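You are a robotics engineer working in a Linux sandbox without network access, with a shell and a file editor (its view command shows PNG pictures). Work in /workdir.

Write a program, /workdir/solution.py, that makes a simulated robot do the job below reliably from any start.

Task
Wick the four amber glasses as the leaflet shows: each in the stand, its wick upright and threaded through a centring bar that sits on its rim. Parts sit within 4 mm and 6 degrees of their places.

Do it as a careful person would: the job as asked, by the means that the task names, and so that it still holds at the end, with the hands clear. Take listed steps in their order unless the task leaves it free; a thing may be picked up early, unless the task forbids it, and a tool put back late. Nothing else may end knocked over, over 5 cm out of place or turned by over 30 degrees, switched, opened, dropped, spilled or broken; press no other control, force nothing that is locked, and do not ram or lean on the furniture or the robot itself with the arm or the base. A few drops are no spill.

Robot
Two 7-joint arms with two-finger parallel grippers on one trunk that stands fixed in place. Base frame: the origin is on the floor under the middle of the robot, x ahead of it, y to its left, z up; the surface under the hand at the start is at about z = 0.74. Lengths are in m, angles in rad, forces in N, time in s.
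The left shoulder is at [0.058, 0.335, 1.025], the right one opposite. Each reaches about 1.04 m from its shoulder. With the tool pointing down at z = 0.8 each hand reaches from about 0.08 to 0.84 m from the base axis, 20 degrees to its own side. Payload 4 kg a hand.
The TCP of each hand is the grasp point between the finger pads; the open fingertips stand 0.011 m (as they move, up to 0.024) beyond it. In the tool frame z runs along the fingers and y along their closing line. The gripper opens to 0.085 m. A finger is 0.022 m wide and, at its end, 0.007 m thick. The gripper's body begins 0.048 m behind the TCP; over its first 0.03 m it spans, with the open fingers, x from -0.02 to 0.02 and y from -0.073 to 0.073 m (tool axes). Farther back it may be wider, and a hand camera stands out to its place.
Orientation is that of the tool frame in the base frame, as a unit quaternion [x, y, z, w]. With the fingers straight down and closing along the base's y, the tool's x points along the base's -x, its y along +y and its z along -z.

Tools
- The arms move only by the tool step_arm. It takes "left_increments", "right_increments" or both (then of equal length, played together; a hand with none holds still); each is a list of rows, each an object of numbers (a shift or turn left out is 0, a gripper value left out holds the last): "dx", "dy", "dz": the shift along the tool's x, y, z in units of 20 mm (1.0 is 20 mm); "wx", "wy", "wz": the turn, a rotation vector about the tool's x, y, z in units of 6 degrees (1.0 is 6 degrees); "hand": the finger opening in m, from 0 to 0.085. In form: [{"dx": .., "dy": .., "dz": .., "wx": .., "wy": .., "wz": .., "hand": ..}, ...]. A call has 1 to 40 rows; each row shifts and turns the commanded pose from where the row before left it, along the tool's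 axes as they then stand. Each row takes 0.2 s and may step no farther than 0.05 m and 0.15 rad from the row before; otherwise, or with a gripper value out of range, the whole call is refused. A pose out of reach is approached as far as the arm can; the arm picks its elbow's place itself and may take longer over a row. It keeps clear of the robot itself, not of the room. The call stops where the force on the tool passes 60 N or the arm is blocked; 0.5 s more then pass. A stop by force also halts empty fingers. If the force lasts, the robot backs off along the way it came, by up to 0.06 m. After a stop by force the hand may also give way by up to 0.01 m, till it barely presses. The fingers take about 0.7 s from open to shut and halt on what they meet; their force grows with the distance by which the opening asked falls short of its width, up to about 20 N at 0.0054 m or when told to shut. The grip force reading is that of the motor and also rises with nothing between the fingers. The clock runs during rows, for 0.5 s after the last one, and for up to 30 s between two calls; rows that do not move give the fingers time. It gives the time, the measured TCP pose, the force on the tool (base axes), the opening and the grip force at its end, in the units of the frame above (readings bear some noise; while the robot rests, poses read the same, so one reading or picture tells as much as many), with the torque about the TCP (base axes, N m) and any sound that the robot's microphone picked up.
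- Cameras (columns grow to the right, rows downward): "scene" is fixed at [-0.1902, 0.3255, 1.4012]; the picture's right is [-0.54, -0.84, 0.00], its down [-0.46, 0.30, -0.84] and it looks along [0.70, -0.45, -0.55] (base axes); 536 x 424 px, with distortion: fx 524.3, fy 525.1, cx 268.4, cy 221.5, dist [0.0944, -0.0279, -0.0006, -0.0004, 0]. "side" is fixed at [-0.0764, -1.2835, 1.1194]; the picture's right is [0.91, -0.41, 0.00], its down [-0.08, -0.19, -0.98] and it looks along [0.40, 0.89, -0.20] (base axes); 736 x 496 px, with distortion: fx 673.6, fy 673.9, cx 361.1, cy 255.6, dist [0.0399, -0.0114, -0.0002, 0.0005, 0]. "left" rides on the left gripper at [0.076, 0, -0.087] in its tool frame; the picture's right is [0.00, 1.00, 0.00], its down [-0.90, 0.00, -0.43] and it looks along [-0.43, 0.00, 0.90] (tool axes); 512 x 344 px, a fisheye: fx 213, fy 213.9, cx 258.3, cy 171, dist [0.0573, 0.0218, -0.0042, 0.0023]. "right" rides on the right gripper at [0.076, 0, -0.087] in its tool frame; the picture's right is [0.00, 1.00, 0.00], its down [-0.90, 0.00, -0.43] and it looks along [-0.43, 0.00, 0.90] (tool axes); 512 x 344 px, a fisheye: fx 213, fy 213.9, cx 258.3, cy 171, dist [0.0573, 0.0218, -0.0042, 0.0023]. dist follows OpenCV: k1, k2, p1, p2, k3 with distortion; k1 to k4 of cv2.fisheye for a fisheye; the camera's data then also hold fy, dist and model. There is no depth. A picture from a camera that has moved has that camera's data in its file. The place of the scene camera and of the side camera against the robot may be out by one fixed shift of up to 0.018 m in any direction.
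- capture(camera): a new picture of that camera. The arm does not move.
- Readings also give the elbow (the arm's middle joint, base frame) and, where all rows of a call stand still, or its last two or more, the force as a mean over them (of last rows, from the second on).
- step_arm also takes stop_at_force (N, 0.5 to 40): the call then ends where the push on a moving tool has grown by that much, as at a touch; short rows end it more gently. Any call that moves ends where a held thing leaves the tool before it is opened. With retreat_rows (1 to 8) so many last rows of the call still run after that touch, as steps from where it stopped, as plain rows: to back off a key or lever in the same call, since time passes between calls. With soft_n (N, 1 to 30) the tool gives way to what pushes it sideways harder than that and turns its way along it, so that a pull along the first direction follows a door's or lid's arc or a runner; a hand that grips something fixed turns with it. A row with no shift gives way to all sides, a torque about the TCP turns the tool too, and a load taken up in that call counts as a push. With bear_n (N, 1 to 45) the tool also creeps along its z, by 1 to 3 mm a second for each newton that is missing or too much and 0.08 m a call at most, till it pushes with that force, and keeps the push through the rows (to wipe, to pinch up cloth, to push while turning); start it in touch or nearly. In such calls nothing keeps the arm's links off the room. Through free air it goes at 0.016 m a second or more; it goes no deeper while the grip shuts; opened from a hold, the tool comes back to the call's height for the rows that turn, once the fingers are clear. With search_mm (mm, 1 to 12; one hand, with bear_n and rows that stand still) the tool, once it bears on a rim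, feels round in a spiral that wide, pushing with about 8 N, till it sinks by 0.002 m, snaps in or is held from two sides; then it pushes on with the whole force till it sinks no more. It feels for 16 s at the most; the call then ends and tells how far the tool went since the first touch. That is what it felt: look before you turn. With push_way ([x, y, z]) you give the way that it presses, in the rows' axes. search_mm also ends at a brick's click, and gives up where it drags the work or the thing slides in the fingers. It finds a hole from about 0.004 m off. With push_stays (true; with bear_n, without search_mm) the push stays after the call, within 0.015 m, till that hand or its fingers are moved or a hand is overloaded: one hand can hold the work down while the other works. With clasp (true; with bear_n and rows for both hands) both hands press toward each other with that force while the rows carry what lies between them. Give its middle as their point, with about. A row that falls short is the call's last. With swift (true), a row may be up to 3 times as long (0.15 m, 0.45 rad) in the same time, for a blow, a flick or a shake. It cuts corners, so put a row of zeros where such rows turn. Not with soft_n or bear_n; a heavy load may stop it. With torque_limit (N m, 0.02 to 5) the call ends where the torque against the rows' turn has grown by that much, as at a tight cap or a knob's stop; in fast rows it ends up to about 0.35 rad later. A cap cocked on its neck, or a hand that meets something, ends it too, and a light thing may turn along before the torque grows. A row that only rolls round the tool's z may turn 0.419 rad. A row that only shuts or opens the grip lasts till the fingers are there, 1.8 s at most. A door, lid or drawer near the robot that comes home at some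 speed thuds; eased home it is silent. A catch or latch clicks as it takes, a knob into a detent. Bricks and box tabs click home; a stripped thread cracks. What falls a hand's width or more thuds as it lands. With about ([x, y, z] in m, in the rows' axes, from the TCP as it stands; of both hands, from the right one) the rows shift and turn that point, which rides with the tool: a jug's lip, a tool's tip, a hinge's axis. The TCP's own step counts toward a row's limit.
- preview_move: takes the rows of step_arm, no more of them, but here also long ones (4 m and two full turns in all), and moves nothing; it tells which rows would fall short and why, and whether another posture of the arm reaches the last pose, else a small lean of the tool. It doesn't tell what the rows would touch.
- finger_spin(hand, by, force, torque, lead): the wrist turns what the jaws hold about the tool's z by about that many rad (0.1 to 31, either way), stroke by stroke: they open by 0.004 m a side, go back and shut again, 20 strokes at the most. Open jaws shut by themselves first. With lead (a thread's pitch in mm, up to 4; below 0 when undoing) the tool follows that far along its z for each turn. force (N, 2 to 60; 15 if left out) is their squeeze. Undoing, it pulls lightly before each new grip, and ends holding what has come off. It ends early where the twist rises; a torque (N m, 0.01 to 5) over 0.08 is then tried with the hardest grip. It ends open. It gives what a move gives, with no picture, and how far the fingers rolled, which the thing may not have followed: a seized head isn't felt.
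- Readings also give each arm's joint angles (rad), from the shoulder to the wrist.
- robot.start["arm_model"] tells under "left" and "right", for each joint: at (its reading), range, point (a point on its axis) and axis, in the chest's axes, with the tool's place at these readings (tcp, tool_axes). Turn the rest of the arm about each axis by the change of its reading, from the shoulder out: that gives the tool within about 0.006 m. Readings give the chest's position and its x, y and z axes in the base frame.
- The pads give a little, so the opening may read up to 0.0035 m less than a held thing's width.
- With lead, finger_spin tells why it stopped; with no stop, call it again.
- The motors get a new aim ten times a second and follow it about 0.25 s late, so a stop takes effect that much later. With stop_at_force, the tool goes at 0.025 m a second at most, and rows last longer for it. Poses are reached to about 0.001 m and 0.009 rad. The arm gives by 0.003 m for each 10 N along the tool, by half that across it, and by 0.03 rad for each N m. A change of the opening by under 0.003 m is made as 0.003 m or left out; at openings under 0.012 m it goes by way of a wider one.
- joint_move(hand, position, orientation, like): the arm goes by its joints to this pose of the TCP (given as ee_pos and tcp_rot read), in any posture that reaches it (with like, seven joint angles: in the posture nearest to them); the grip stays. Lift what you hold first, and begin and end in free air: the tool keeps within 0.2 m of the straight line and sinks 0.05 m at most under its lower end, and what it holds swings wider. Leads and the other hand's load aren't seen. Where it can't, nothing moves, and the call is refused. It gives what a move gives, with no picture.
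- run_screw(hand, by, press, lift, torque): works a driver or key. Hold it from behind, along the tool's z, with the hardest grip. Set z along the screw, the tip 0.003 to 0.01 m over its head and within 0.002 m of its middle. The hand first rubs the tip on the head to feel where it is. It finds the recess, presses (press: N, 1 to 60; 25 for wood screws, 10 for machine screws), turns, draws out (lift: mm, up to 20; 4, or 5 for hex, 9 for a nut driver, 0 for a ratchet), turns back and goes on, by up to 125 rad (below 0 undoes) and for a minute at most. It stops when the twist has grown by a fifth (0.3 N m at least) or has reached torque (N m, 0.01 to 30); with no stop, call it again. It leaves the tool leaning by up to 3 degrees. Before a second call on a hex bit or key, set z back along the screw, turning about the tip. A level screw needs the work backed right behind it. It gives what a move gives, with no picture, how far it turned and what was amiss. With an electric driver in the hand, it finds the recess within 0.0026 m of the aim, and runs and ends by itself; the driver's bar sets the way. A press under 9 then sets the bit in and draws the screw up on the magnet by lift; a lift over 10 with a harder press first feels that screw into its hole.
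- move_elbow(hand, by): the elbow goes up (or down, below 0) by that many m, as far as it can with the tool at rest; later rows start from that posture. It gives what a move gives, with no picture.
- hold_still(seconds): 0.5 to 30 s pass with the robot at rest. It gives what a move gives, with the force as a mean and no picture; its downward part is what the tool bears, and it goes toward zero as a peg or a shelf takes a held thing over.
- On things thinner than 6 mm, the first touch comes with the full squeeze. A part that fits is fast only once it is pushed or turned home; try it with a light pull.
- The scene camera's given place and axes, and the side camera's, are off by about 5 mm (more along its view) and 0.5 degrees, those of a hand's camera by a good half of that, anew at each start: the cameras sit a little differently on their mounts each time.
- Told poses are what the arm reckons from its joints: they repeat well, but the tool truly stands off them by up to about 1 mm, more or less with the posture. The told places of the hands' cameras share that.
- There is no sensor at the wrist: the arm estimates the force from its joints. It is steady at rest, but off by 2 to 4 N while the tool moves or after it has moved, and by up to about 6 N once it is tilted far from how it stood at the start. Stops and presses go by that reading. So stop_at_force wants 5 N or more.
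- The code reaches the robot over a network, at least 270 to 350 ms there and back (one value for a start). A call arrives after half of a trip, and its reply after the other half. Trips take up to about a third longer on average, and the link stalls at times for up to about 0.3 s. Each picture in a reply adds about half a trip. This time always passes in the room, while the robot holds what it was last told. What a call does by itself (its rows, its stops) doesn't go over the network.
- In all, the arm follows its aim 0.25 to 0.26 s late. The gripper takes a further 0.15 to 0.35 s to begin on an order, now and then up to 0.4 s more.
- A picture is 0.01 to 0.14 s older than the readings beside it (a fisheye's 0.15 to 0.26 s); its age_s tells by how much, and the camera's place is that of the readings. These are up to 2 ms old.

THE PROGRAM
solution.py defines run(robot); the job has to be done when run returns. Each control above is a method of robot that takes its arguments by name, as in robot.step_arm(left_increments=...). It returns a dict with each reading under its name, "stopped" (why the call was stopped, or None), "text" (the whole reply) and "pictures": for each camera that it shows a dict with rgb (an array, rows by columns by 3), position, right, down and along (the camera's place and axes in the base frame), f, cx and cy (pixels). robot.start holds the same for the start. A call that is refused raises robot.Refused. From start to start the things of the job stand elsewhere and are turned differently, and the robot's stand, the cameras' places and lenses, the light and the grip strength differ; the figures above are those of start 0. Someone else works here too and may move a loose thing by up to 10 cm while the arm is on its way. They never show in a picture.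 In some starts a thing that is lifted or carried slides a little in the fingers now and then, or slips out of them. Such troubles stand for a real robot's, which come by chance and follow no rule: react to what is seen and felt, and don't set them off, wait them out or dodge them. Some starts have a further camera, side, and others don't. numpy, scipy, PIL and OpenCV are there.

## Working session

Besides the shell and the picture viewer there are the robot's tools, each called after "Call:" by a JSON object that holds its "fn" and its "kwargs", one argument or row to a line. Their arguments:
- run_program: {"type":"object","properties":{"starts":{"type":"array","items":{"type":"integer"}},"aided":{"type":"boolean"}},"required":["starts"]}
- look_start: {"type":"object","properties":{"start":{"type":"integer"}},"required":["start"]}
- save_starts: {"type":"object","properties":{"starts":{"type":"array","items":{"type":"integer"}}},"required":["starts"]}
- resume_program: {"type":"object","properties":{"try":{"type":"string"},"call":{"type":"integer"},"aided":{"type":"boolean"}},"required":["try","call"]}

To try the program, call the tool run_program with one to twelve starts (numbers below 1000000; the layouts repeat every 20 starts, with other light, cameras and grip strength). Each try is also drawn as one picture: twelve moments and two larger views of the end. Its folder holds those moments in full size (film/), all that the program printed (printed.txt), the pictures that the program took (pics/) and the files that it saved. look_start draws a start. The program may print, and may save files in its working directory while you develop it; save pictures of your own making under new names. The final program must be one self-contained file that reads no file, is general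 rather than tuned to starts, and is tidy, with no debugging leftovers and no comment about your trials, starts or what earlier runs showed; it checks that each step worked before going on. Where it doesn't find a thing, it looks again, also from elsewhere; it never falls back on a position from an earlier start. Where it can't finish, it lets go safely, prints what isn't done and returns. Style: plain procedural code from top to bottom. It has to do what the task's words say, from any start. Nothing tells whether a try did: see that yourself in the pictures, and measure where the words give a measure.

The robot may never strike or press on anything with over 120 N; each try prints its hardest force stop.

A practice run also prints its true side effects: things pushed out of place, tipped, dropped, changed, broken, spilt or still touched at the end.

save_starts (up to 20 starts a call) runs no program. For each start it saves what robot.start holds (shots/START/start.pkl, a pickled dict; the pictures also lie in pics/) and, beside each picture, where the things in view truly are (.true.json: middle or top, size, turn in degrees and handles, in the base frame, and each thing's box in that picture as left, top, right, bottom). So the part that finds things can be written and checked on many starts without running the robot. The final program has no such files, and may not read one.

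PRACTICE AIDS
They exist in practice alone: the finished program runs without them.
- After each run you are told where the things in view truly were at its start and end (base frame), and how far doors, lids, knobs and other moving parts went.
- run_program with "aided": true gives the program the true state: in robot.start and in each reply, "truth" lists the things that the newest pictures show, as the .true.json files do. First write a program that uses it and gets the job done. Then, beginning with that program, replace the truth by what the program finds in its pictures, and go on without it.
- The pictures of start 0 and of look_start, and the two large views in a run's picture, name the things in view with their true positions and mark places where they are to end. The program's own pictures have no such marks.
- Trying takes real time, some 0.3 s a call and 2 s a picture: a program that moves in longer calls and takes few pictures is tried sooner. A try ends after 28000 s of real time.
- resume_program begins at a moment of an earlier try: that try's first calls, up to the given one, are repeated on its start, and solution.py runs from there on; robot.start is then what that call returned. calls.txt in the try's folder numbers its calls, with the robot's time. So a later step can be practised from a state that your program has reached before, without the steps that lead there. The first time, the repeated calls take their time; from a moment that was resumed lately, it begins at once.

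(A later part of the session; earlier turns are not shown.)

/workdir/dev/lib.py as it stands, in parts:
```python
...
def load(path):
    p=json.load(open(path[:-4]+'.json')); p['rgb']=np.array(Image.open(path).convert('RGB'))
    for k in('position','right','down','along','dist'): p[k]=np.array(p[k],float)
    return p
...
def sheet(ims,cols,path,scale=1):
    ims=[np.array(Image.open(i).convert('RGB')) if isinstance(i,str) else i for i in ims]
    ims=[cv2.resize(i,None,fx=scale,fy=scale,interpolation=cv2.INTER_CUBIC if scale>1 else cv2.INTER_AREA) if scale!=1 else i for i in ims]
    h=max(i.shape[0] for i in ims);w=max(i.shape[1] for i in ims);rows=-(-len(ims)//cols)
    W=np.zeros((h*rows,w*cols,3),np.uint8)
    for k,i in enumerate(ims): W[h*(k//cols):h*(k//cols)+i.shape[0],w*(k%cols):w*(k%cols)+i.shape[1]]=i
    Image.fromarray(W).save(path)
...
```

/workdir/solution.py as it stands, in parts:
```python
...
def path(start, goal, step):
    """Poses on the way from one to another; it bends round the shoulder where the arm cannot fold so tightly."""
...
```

View /tmp/s.png

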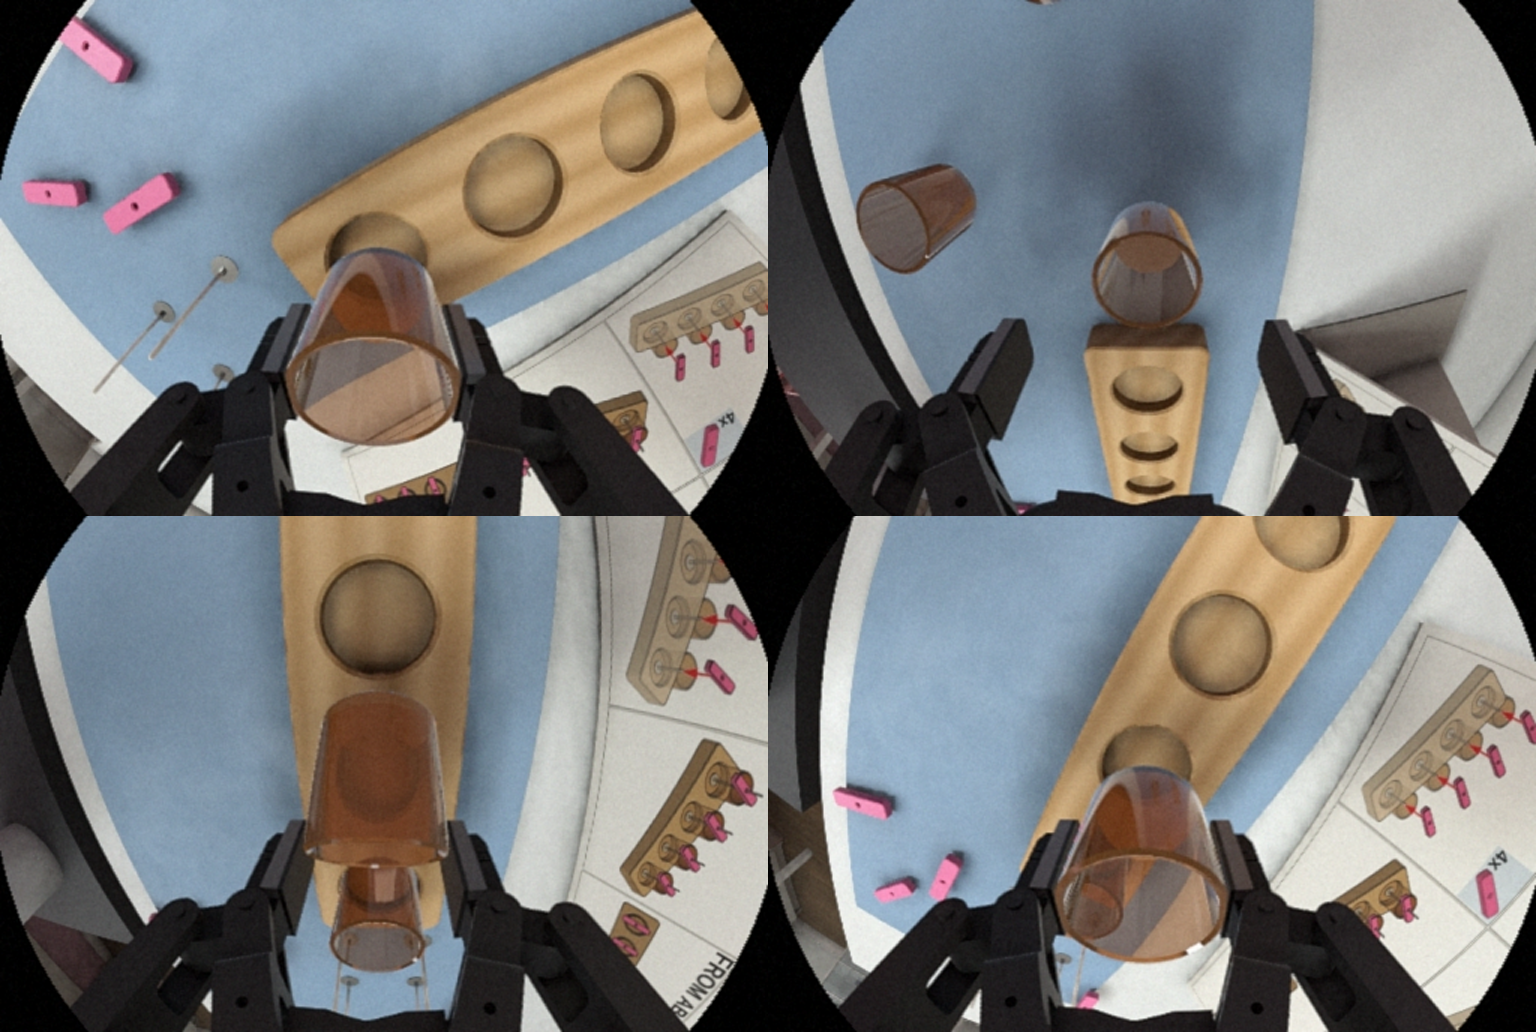

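Call:
{"fn": "run_program", "kwargs": {
  "starts": [352,353,354,355,356,357,358,359,367,373,378,379]
}}

```text
start 352: the program ran to its end; ended at 717 s after 303 calls; force stops 0; side effects: none; picture: runs/042_start352/film.png
truly, at the start (base frame, m): amber glass middle [0.328, 0.127, 0.777], turned -71.0 degrees; long wick middle [0.553, -0.335, 0.792], turned -90.0 degrees; centring bar middle [0.396, -0.023, 0.756], turned -52.0 degrees; amber glass middle [0.302, -0.03, 0.777], turned -171.0 degrees; long wick middle [0.553, -0.41, 0.792], turned -90.0 degrees; centring bar middle [0.389, -0.409, 0.756], turned -24.0 degrees; amber glass middle [0.498, 0.277, 0.777], turned -80.0 degrees; long wick middle [0.483, -0.335, 0.792], turned -90.0 degrees; centring bar middle [0.606, -0.348, 0.756], turned 97.0 degrees; amber glass middle [0.529, 0.11, 0.777], turned -90.0 degrees; long wick middle [0.483, -0.41, 0.792], turned -90.0 degrees; centring bar middle [0.313, -0.472, 0.756], turned -58.0 degrees; pouring stand middle [0.518, -0.12, 0.763], turned -90.0 degrees; blue work board middle [0.453, -0.12, 0.744], turned -90.0 degrees; candle batch leaflet middle [0.768, -0.14, 0.873], turned -78.0 degrees
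truly, at the end (base frame, m): amber glass middle [0.517, -0.081, 0.793], turned -116.0 degrees; long wick middle [0.518, -0.082, 0.814], turned -105.0 degrees; centring bar middle [0.517, -0.003, 0.822], turned 180.0 degrees; amber glass middle [0.518, -0.237, 0.793], turned -171.0 degrees; long wick middle [0.518, -0.236, 0.814], turned -90.0 degrees; centring bar middle [0.518, -0.082, 0.822], turned -180.0 degrees; amber glass middle [0.517, -0.004, 0.793], turned -81.0 degrees; long wick middle [0.517, -0.004, 0.814], turned -57.0 degrees; centring bar middle [0.519, -0.16, 0.822], turned 180.0 degrees; amber glass middle [0.518, -0.16, 0.793], turned -95.0 degrees; long wick middle [0.518, -0.16, 0.814], turned -30.0 degrees; centring bar middle [0.518, -0.236, 0.822], turned 180.0 degrees; pouring stand middle [0.518, -0.12, 0.763], turned -90.0 degrees; blue work board middle [0.453, -0.12, 0.744], turned -90.0 degrees; candle batch leaflet middle [0.768, -0.14, 0.873], turned -78.0 degrees
Looking again: stopped in row 5 (right hand): the held thing left the tool; the commanded pose is now the measured one
Not done: nothing

start 353: the program ran to its end; ended at 666 s after 288 calls; force stops 0; side effects: none; picture: runs/042_start353/film.png
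truly, at the start (base frame, m): amber glass middle [0.492, 0.242, 0.774], turned -158.0 degrees; long wick middle [0.603, -0.385, 0.792], turned -90.0 degrees; centring bar middle [0.446, -0.511, 0.756], turned -167.0 degrees; amber glass middle [0.396, 0.041, 0.777], turned -4.0 degrees; long wick middle [0.603, -0.46, 0.792], turned -90.0 degrees; centring bar middle [0.353, -0.097, 0.753], turned 154.0 degrees; amber glass middle [0.558, 0.139, 0.777], turned 75.0 degrees; long wick middle [0.533, -0.385, 0.792], turned -90.0 degrees; centring bar middle [0.447, -0.455, 0.756], turned -44.0 degrees; amber glass middle [0.443, -0.042, 0.777], turned -33.0 degrees; long wick middle [0.533, -0.46, 0.792], turned -90.0 degrees; centring bar middle [0.653, -0.474, 0.756], turned -47.0 degrees; blue work board middle [0.503, -0.17, 0.744], turned -90.0 degrees; pouring stand middle [0.568, -0.17, 0.763], turned -90.0 degrees; candle batch leaflet middle [0.802, -0.204, 0.873], turned -92.0 degrees
truly, at the end (base frame, m): amber glass middle [0.567, -0.053, 0.793], turned -123.0 degrees; long wick middle [0.568, -0.132, 0.814], turned -60.0 degrees; centring bar middle [0.568, -0.208, 0.822], turned -180.0 degrees; amber glass middle [0.568, -0.208, 0.793], turned -5.0 degrees; long wick middle [0.569, -0.209, 0.814], turned -90.0 degrees; centring bar middle [0.567, -0.052, 0.822], turned -180.0 degrees; amber glass middle [0.568, -0.132, 0.793], turned 30.0 degrees; long wick middle [0.568, -0.053, 0.814], turned -90.0 degrees; centring bar middle [0.567, -0.132, 0.822], turned 180.0 degrees; amber glass middle [0.568, -0.288, 0.793], turned -33.0 degrees; long wick middle [0.569, -0.288, 0.814], turned -75.0 degrees; centring bar middle [0.568, -0.288, 0.822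], turned -180.0 degrees; pouring stand middle [0.568, -0.17, 0.763], turned -90.0 degrees; blue work board middle [0.503, -0.17, 0.744], turned -90.0 degrees; candle batch leaflet middle [0.802, -0.204, 0.873], turned -92.0 degrees
Not done: nothing

start 354: the program ran to its end; ended at 782 s after 335 calls; force stops 0; side effects: none; picture: runs/042_start354/film.png
truly, at the start (base frame, m): amber glass middle [0.382, -0.221, 0.777], turned -11.0 degrees; long wick middle [0.553, -0.385, 0.792], turned -90.0 degrees; centring bar middle [0.597, -0.339, 0.756], turned 87.0 degrees; amber glass middle [0.595, 0.144, 0.777], turned 130.0 degrees; long wick middle [0.553, -0.46, 0.792], turned -90.0 degrees; centring bar middle [0.334, -0.099, 0.756], turned 10.0 degrees; amber glass middle [0.42, 0.202, 0.777], turned 165.0 degrees; long wick middle [0.483, -0.385, 0.792], turned -90.0 degrees; centring bar middle [0.615, -0.509, 0.752], turned -41.0 degrees; amber glass middle [0.379, -0.035, 0.777], turned 46.0 degrees; long wick middle [0.483, -0.46, 0.792], turned -90.0 degrees; centring bar middle [0.531, -0.535, 0.756], turned -66.0 degrees; pouring stand middle [0.518, -0.17, 0.763], turned -90.0 degrees; blue work board middle [0.453, -0.17, 0.744], turned -90.0 degrees; candle batch leaflet middle [0.764, -0.154, 0.873], turned -97.0 degrees
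truly, at the end (base frame, m): amber glass middle [0.517, -0.287, 0.793], turned -9.0 degrees; long wick middle [0.518, -0.054, 0.814], turned -90.0 degrees; centring bar middle [0.517, -0.131, 0.822], turned 180.0 degrees; amber glass middle [0.517, -0.054, 0.793], turned -170.0 degrees; long wick middle [0.517, -0.286, 0.814], turned -73.0 degrees; centring bar middle [0.517, -0.055, 0.822], turned -180.0 degrees; amber glass middle [0.517, -0.131, 0.793], turned 120.0 degrees; long wick middle [0.517, -0.132, 0.814], turned -59.0 degrees; centring bar middle [0.517, -0.286, 0.822], turned 0.0 degrees; amber glass middle [0.518, -0.21, 0.793], turned 46.0 degrees; long wick middle [0.517, -0.209, 0.814], turned -88.0 degrees; centring bar middle [0.518, -0.21, 0.822], turned 0.0 degrees; pouring stand middle [0.518, -0.17, 0.763], turned -90.0 degrees; blue work board middle [0.453, -0.17, 0.744], turned -90.0 degrees; candle batch leaflet middle [0.764, -0.154, 0.873], turned -97.0 degrees
Looking again: stopped in row 4 (right hand): the held thing left the tool; the commanded pose is now the measured one
Not done: nothing

start 355: the program ran to its end; ended at 625 s after 263 calls; force stops 0; side effects: none; picture: runs/042_start355/film.png
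truly, at the start (base frame, m): amber glass middle [0.556, 0.189, 0.777], turned 73.0 degrees; long wick middle [0.503, -0.385, 0.792], turned -90.0 degrees; centring bar middle [0.314, -0.033, 0.756], turned -65.0 degrees; amber glass middle [0.504, 0.105, 0.777], turned 127.0 degrees; long wick middle [0.503, -0.46, 0.792], turned -90.0 degrees; centring bar middle [0.332, -0.537, 0.756], turned 155.0 degrees; amber glass middle [0.384, -0.011, 0.777], turned 97.0 degrees; long wick middle [0.433, -0.385, 0.792], turned -90.0 degrees; centring bar middle [0.56, -0.527, 0.756], turned -75.0 degrees; amber glass middle [0.309, 0.1, 0.777], turned -102.0 degrees; long wick middle [0.433, -0.46, 0.792], turned -90.0 degrees; centring bar middle [0.248, -0.408, 0.756], turned 87.0 degrees; pouring stand middle [0.468, -0.17, 0.763], turned -90.0 degrees; candle batch leaflet middle [0.709, -0.088, 0.873], turned -97.0 degrees; blue work board middle [0.403, -0.17, 0.744], turned -90.0 degrees
truly, at the end (base frame, m): amber glass middle [0.468, -0.053, 0.793], turned 74.0 degrees; long wick middle [0.468, -0.053, 0.814], turned -90.0 degrees; centring bar middle [0.468, -0.053, 0.822], turned 1.0 degrees; amber glass middle [0.468, -0.209, 0.793], turned 128.0 degrees; long wick middle [0.468, -0.287, 0.814], turned -75.0 degrees; centring bar middle [0.468, -0.131, 0.822], turned 180.0 degrees; amber glass middle [0.467, -0.287, 0.793], turned 97.0 degrees; long wick middle [0.468, -0.131, 0.814], turned -90.0 degrees; centring bar middle [0.467, -0.208, 0.822], turned -180.0 degrees; amber glass middle [0.468, -0.13, 0.793], turned -147.0 degrees; long wick middle [0.468, -0.208, 0.814], turned -90.0 degrees; centring bar middle [0.468, -0.287, 0.822], turned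 0.0 degrees; pouring stand middle [0.468, -0.17, 0.763], turned -90.0 degrees; blue work board middle [0.403, -0.17, 0.744], turned -90.0 degrees; candle batch leaflet middle [0.709, -0.088, 0.873], turned -97.0 degrees
Not done: nothing

start 356: the program ran to its end; ended at 610 s after 264 calls; force stops 0; side effects: none; picture: runs/042_start356/film.png
truly, at the start (base frame, m): amber glass middle [0.319, 0.172, 0.777], turned -147.0 degrees; long wick middle [0.503, -0.385, 0.792], turned -90.0 degrees; centring bar middle [0.311, -0.089, 0.756], turned 50.0 degrees; amber glass middle [0.552, 0.122, 0.777], turned -112.0 degrees; long wick middle [0.503, -0.46, 0.792], turned -90.0 degrees; centring bar middle [0.315, -0.253, 0.756], turned -119.0 degrees; amber glass middle [0.278, -0.173, 0.777], turned 58.0 degrees; long wick middle [0.433, -0.385, 0.792], turned -90.0 degrees; centring bar middle [0.276, -0.468, 0.756], turned 96.0 degrees; amber glass middle [0.365, 0.038, 0.777], turned -38.0 degrees; long wick middle [0.433, -0.46, 0.792], turned -90.0 degrees; centring bar middle [0.303, -0.546, 0.756], turned -27.0 degrees; pouring stand middle [0.468, -0.17, 0.763], turned -90.0 degrees; blue work board middle [0.403, -0.17, 0.744], turned -90.0 degrees; candle batch leaflet middle [0.699, -0.144, 0.873], turned -91.0 degrees
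truly, at the end (base frame, m): amber glass middle [0.468, -0.129, 0.793], turned 168.0 degrees; long wick middle [0.468, -0.13, 0.814], turned -90.0 degrees; centring bar middle [0.468, -0.054, 0.822], turned -1.0 degrees; amber glass middle [0.468, -0.054, 0.793], turned -142.0 degrees; long wick middle [0.468, -0.21, 0.814], turned -90.0 degrees; centring bar middle [0.469, -0.13, 0.822], turned 180.0 degrees; amber glass middle [0.467, -0.287, 0.793], turned 58.0 degrees; long wick middle [0.468, -0.054, 0.814], turned -90.0 degrees; centring bar middle [0.468, -0.21, 0.822], turned -180.0 degrees; amber glass middle [0.468, -0.209, 0.793], turned -38.0 degrees; long wick middle [0.468, -0.285, 0.814], turned -90.0 degrees; centring bar middle [0.468, -0.286, 0.822], turned 0.0 degrees; pouring stand middle [0.468, -0.17, 0.763], turned -90.0 degrees; blue work board middle [0.403, -0.17, 0.744], turned -90.0 degrees; candle batch leaflet middle [0.699, -0.144, 0.873], turned -91.0 degrees
Not done: nothing

start 357: the program ran to its end; ended at 834 s after 359 calls; force stops 0; side effects: none; picture: runs/042_start357/film.png
truly, at the start (base frame, m): amber glass middle [0.519, 0.225, 0.777], turned 161.0 degrees; long wick middle [0.603, -0.385, 0.792], turned -90.0 degrees; centring bar middle [0.412, -0.475, 0.756], turned -7.0 degrees; amber glass middle [0.481, -0.094, 0.777], turned -88.0 degrees; long wick middle [0.603, -0.46, 0.792], turned -90.0 degrees; centring bar middle [0.411, -0.372, 0.756], turned -22.0 degrees; amber glass middle [0.416, 0.17, 0.777], turned -84.0 degrees; long wick middle [0.533, -0.385, 0.792], turned -90.0 degrees; centring bar middle [0.472, -0.217, 0.756], turned 132.0 degrees; amber glass middle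 [0.362, -0.042, 0.777], turned -4.0 degrees; long wick middle [0.533, -0.46, 0.792], turned -90.0 degrees; centring bar middle [0.445, -0.432, 0.756], turned -19.0 degrees; blue work board middle [0.503, -0.17, 0.744], turned -90.0 degrees; pouring stand middle [0.568, -0.17, 0.763], turned -90.0 degrees
truly, at the end (base frame, m): amber glass middle [0.567, -0.054, 0.793], turned 160.0 degrees; long wick middle [0.568, -0.131, 0.814], turned -93.0 degrees; centring bar middle [0.569, -0.209, 0.822], turned 180.0 degrees; amber glass middle [0.569, -0.287, 0.793], turned -88.0 degrees; long wick middle [0.568, -0.21, 0.814], turned -75.0 degrees; centring bar middle [0.567, -0.131, 0.822], turned 0.0 degrees; amber glass middle [0.567, -0.132, 0.793], turned -127.0 degrees; long wick middle [0.568, -0.053, 0.814], turned -90.0 degrees; centring bar middle [0.568, -0.053, 0.822], turned -180.0 degrees; amber glass middle [0.568, -0.209, 0.793], turned -4.0 degrees; long wick middle [0.568, -0.287, 0.814], turned -90.0 degrees; centring bar middle [0.568, -0.286, 0.822], turned -180.0 degrees; pouring stand middle [0.568, -0.17, 0.763], turned -90.0 degrees; blue work board middle [0.503, -0.17, 0.744], turned -90.0 degrees; candle batch leaflet middle [0.807, -0.168, 0.873], turned -95.0 degrees
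Looking again: stopped in row 6 (right hand): the held thing left the tool; the commanded pose is now the measured one
Looking again: stopped in row 7 (right hand): the held thing left the tool; the commanded pose is now the measured one
Not done: nothing

start 358: the program ran to its end; ended at 660 s after 282 calls; force stops 0; side effects: none; picture: runs/042_start358/film.png
truly, at the start (base frame, m): amber glass middle [0.356, 0.141, 0.777], turned -37.0 degrees; long wick middle [0.503, -0.385, 0.792], turned -90.0 degrees; centring bar middle [0.246, -0.202, 0.756], turned -110.0 degrees; amber glass middle [0.287, -0.013, 0.777], turned -103.0 degrees; long wick middle [0.503, -0.46, 0.792], turned -90.0 degrees; centring bar middle [0.32, -0.546, 0.756], turned 88.0 degrees; amber glass middle [0.455, 0.058, 0.777], turned 1.0 degrees; long wick middle [0.433, -0.385, 0.792], turned -90.0 degrees; centring bar middle [0.431, -0.535, 0.756], turned 101.0 degrees; amber glass middle [0.486, 0.214, 0.777], turned 48.0 degrees; long wick middle [0.433, -0.46, 0.792], turned -90.0 degrees; centring bar middle [0.592, -0.433, 0.747], turned 102.0 degrees; pouring stand middle [0.468, -0.17, 0.763], turned -90.0 degrees; candle batch leaflet middle [0.721, -0.162, 0.873], turned -99.0 degrees; blue work board middle [0.403, -0.17, 0.744], turned -90.0 degrees
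truly, at the end (base frame, m): amber glass middle [0.468, -0.131, 0.793], turned -82.0 degrees; long wick middle [0.467, -0.131, 0.814], turned -90.0 degrees; centring bar middle [0.468, -0.053, 0.822], turned 180.0 degrees; amber glass middle [0.468, -0.287, 0.793], turned -104.0 degrees; long wick middle [0.467, -0.287, 0.814], turned -90.0 degrees; centring bar middle [0.468, -0.209, 0.822], turned 0.0 degrees; amber glass middle [0.468, -0.209, 0.793], turned 1.0 degrees; long wick middle [0.468, -0.053, 0.814], turned -90.0 degrees; centring bar middle [0.467, -0.131, 0.822], turned 180.0 degrees; amber glass middle [0.468, -0.053, 0.793], turned 3.0 degrees; long wick middle [0.467, -0.21, 0.814], turned -90.0 degrees; centring bar middle [0.467, -0.288, 0.822], turned 0.0 degrees; pouring stand middle [0.468, -0.17, 0.763], turned -90.0 degrees; blue work board middle [0.403, -0.17, 0.744], turned -90.0 degrees; candle batch leaflet middle [0.721, -0.162, 0.873], turned -99.0 degrees
Not done: nothing

start 359: the program ran to its end; ended at 725 s after 309 calls; force stops 0; side effects: none; picture: runs/042_start359/film.png
truly, at the start (base frame, m): amber glass middle [0.539, 0.092, 0.777], turned -72.0 degrees; long wick middle [0.503, -0.385, 0.792], turned -90.0 degrees; centring bar middle [0.206, -0.343, 0.747], turned 103.0 degrees; amber glass middle [0.332, -0.162, 0.777], turned -75.0 degrees; long wick middle [0.503, -0.46, 0.792], turned -90.0 degrees; centring bar middle [0.249, -0.077, 0.756], turned 100.0 degrees; amber glass middle [0.485, 0.204, 0.777], turned -93.0 degrees; long wick middle [0.433, -0.385, 0.792], turned -90.0 degrees; centring bar middle [0.371, -0.258, 0.756], turned -157.0 degrees; amber glass middle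 [0.337, 0.097, 0.777], turned -158.0 degrees; long wick middle [0.433, -0.46, 0.792], turned -90.0 degrees; centring bar middle [0.26, -0.524, 0.756], turned -87.0 degrees; pouring stand middle [0.468, -0.17, 0.763], turned -90.0 degrees; blue work board middle [0.403, -0.17, 0.744], turned -90.0 degrees; candle batch leaflet middle [0.704, -0.174, 0.873], turned -87.0 degrees
truly, at the end (base frame, m): amber glass middle [0.468, -0.132, 0.793], turned -72.0 degrees; long wick middle [0.468, -0.131, 0.814], turned -90.0 degrees; centring bar middle [0.468, -0.287, 0.822], turned 180.0 degrees; amber glass middle [0.467, -0.286, 0.793], turned -75.0 degrees; long wick middle [0.467, -0.286, 0.814], turned -90.0 degrees; centring bar middle [0.469, -0.053, 0.822], turned -180.0 degrees; amber glass middle [0.469, -0.053, 0.793], turned -143.0 degrees; long wick middle [0.469, -0.052, 0.814], turned -95.0 degrees; centring bar middle [0.468, -0.131, 0.822], turned 0.0 degrees; amber glass middle [0.467, -0.209, 0.793], turned -158.0 degrees; long wick middle [0.468, -0.209, 0.814], turned -90.0 degrees; centring bar middle [0.467, -0.209, 0.822], turned 0.0 degrees; pouring stand middle [0.468, -0.17, 0.763], turned -90.0 degrees; blue work board middle [0.403, -0.17, 0.744], turned -90.0 degrees; candle batch leaflet middle [0.704, -0.174, 0.873], turned -87.0 degrees
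Not done: nothing

start 367: the program ran to its end; ended at 695 s after 306 calls; force stops 0; side effects: none; picture: runs/042_start367/film.png
truly, at the start (base frame, m): amber glass middle [0.374, 0.109, 0.777], turned -110.0 degrees; long wick middle [0.503, -0.385, 0.792], turned -90.0 degrees; centring bar middle [0.262, -0.347, 0.756], turned -39.0 degrees; amber glass middle [0.575, 0.142, 0.774], turned 81.0 degrees; long wick middle [0.503, -0.46, 0.792], turned -90.0 degrees; centring bar middle [0.246, -0.165, 0.756], turned -72.0 degrees; amber glass middle [0.487, 0.177, 0.777], turned 15.0 degrees; long wick middle [0.433, -0.385, 0.792], turned -90.0 degrees; centring bar middle [0.367, -0.451, 0.756], turned -145.0 degrees; amber glass middle [0.343, -0.087, 0.777], turned -15.0 degrees; long wick middle [0.433, -0.46, 0.792], turned -90.0 degrees; centring bar middle [0.367, -0.538, 0.756], turned 37.0 degrees; pouring stand middle [0.468, -0.17, 0.763], turned -90.0 degrees; candle batch leaflet middle [0.699, -0.235, 0.873], turned -91.0 degrees; blue work board middle [0.403, -0.17, 0.744], turned -90.0 degrees
truly, at the end (base frame, m): amber glass middle [0.469, -0.209, 0.793], turned -110.0 degrees; long wick middle [0.467, -0.053, 0.814], turned -90.0 degrees; centring bar middle [0.469, -0.287, 0.822], turned 0.0 degrees; amber glass middle [0.467, -0.052, 0.793], turned 21.0 degrees; long wick middle [0.469, -0.287, 0.814], turned -90.0 degrees; centring bar middle [0.468, -0.053, 0.822], turned 0.0 degrees; amber glass middle [0.469, -0.131, 0.793], turned -30.0 degrees; long wick middle [0.468, -0.131, 0.814], turned -90.0 degrees; centring bar middle [0.469, -0.131, 0.822], turned -179.0 degrees; amber glass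 middle [0.469, -0.287, 0.793], turned -15.0 degrees; long wick middle [0.468, -0.209, 0.814], turned -90.0 degrees; centring bar middle [0.468, -0.209, 0.822], turned 0.0 degrees; pouring stand middle [0.468, -0.17, 0.763], turned -90.0 degrees; blue work board middle [0.403, -0.17, 0.744], turned -90.0 degrees; candle batch leaflet middle [0.699, -0.235, 0.873], turned -91.0 degrees
Looking again: stopped in row 5 (right hand): the held thing left the tool; the commanded pose is now the measured one
Not done: nothing

start 373: the program ran to its end; ended at 726 s after 302 calls; force stops 0; side effects: none; picture: runs/042_start373/film.png
truly, at the start (base frame, m): amber glass middle [0.492, 0.242, 0.774], turned -158.0 degrees; long wick middle [0.603, -0.385, 0.792], turned -90.0 degrees; centring bar middle [0.446, -0.511, 0.756], turned -167.0 degrees; amber glass middle [0.396, 0.041, 0.777], turned -4.0 degrees; long wick middle [0.603, -0.46, 0.792], turned -90.0 degrees; centring bar middle [0.353, -0.097, 0.753], turned 154.0 degrees; amber glass middle [0.558, 0.139, 0.777], turned 75.0 degrees; long wick middle [0.533, -0.385, 0.792], turned -90.0 degrees; centring bar middle [0.447, -0.455, 0.756], turned -44.0 degrees; amber glass middle [0.443, -0.042, 0.777], turned -33.0 degrees; long wick middle [0.533, -0.46, 0.792], turned -90.0 degrees; centring bar middle [0.653, -0.474, 0.756], turned -47.0 degrees; blue work board middle [0.503, -0.17, 0.744], turned -90.0 degrees; pouring stand middle [0.568, -0.17, 0.763], turned -90.0 degrees; candle batch leaflet middle [0.802, -0.204, 0.873], turned -92.0 degrees
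truly, at the end (base frame, m): amber glass middle [0.567, -0.052, 0.793], turned -99.0 degrees; long wick middle [0.568, -0.052, 0.814], turned -90.0 degrees; centring bar middle [0.566, -0.21, 0.822], turned 0.0 degrees; amber glass middle [0.568, -0.21, 0.793], turned 37.0 degrees; long wick middle [0.567, -0.21, 0.814], turned -90.0 degrees; centring bar middle [0.568, -0.053, 0.822], turned 0.0 degrees; amber glass middle [0.567, -0.132, 0.793], turned 120.0 degrees; long wick middle [0.567, -0.133, 0.814], turned -60.0 degrees; centring bar middle [0.567, -0.132, 0.822], turned 0.0 degrees; amber glass middle [0.568, -0.287, 0.793], turned -32.0 degrees; long wick middle [0.569, -0.288, 0.814], turned -90.0 degrees; centring bar middle [0.568, -0.288, 0.822], turned 180.0 degrees; pouring stand middle [0.568, -0.17, 0.763], turned -90.0 degrees; blue work board middle [0.503, -0.17, 0.744], turned -90.0 degrees; candle batch leaflet middle [0.802, -0.204, 0.873], turned -92.0 degrees
Looking again: a glass is not where it was seen
Not done: nothing

start 378: the program ran to its end; ended at 775 s after 319 calls; force stops 0; side effects: none; picture: runs/042_start378/film.png
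truly, at the start (base frame, m): amber glass middle [0.356, 0.141, 0.777], turned -37.0 degrees; long wick middle [0.503, -0.385, 0.792], turned -90.0 degrees; centring bar middle [0.246, -0.202, 0.756], turned -110.0 degrees; amber glass middle [0.287, -0.013, 0.777], turned -103.0 degrees; long wick middle [0.503, -0.46, 0.792], turned -90.0 degrees; centring bar middle [0.32, -0.546, 0.756], turned 88.0 degrees; amber glass middle [0.455, 0.058, 0.777], turned 1.0 degrees; long wick middle [0.433, -0.385, 0.792], turned -90.0 degrees; centring bar middle [0.431, -0.535, 0.756], turned 102.0 degrees; amber glass middle [0.486, 0.214, 0.777], turned 48.0 degrees; long wick middle [0.433, -0.46, 0.792], turned -90.0 degrees; centring bar middle [0.592, -0.433, 0.747], turned 102.0 degrees; pouring stand middle [0.468, -0.17, 0.763], turned -90.0 degrees; candle batch leaflet middle [0.721, -0.161, 0.873], turned -99.0 degrees; blue work board middle [0.403, -0.17, 0.744], turned -90.0 degrees
truly, at the end (base frame, m): amber glass middle [0.467, -0.131, 0.793], turned 8.0 degrees; long wick middle [0.467, -0.132, 0.814], turned -30.0 degrees; centring bar middle [0.467, -0.054, 0.822], turned 0.0 degrees; amber glass middle [0.467, -0.287, 0.793], turned -104.0 degrees; long wick middle [0.468, -0.287, 0.814], turned -90.0 degrees; centring bar middle [0.469, -0.209, 0.822], turned 0.0 degrees; amber glass middle [0.468, -0.208, 0.793], turned 41.0 degrees; long wick middle [0.468, -0.054, 0.814], turned -90.0 degrees; centring bar middle [0.467, -0.131, 0.822], turned 180.0 degrees; amber glass middle [0.468, -0.054, 0.793], turned 48.0 degrees; long wick middle [0.468, -0.21, 0.814], turned -90.0 degrees; centring bar middle [0.467, -0.287, 0.822], turned 1.0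 degrees; pouring stand middle [0.468, -0.17, 0.763], turned -90.0 degrees; blue work board middle [0.403, -0.17, 0.744], turned -90.0 degrees; candle batch leaflet middle [0.721, -0.161, 0.873], turned -99.0 degrees
Looking again: the fingers did not close on the glass
Not done: nothing

start 379: the program ran to its end; ended at 663 s after 280 calls; force stops 0; side effects: none; picture: runs/042_start379/film.png
truly, at the start (base frame, m): amber glass middle [0.539, 0.092, 0.777], turned -72.0 degrees; long wick middle [0.503, -0.385, 0.792], turned -90.0 degrees; centring bar middle [0.206, -0.343, 0.747], turned 103.0 degrees; amber glass middle [0.332, -0.162, 0.777], turned -75.0 degrees; long wick middle [0.503, -0.46, 0.792], turned -90.0 degrees; centring bar middle [0.249, -0.077, 0.756], turned 100.0 degrees; amber glass middle [0.485, 0.204, 0.777], turned -93.0 degrees; long wick middle [0.433, -0.385, 0.792], turned -90.0 degrees; centring bar middle [0.371, -0.258, 0.756], turned -157.0 degrees; amber glass middle [0.337, 0.097, 0.777], turned -158.0 degrees; long wick middle [0.433, -0.46, 0.792], turned -90.0 degrees; centring bar middle [0.26, -0.524, 0.756], turned -87.0 degrees; pouring stand middle [0.468, -0.17, 0.763], turned -90.0 degrees; blue work board middle [0.403, -0.17, 0.744], turned -90.0 degrees; candle batch leaflet middle [0.704, -0.174, 0.873], turned -87.0 degrees
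truly, at the end (base frame, m): amber glass middle [0.468, -0.209, 0.793], turned -72.0 degrees; long wick middle [0.469, -0.053, 0.814], turned -90.0 degrees; centring bar middle [0.469, -0.288, 0.822], turned 180.0 degrees; amber glass middle [0.469, -0.287, 0.793], turned -75.0 degrees; long wick middle [0.469, -0.209, 0.814], turned -90.0 degrees; centring bar middle [0.47, -0.131, 0.822], turned 0.0 degrees; amber glass middle [0.468, -0.053, 0.793], turned -138.0 degrees; long wick middle [0.47, -0.131, 0.814], turned -60.0 degrees; centring bar middle [0.469, -0.053, 0.822], turned 0.0 degrees; amber glass middle [0.469, -0.131, 0.793], turned -158.0 degrees; long wick middle [0.469, -0.288, 0.814], turned -75.0 degrees; centring bar middle [0.47, -0.209, 0.822], turned -180.0 degrees; pouring stand middle [0.468, -0.17, 0.763], turned -90.0 degrees; blue work board middle [0.403, -0.17, 0.744], turned -90.0 degrees; candle batch leaflet middle [0.704, -0.174, 0.873], turned -87.0 degrees
Not done: nothing
```

```bash
cd /workdir; python - <<'E'
import sys,glob; sys.path.insert(0,'dev')
from lib import *
ims=[]
for r in sorted(glob.glob('runs/042_start*')):
    ps=sorted(glob.glob(r+'/pics/*_right.png'))[-6:-2]
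    best=min(ps,key=lambda f:abs(load(f)['right'][0]))
    im=load(best)['rgb'][70:250,76:436].copy()
    im=cv2.resize(im,None,fx=1.4,fy=1.4,interpolation=cv2.INTER_CUBIC)
    cv2.putText(im,r[-3:],(5,20),0,0.7,(255,255,0),2); ims.append(im)
sheet(ims,3,'/tmp/s.png')
E
```

```text
(no output)
```

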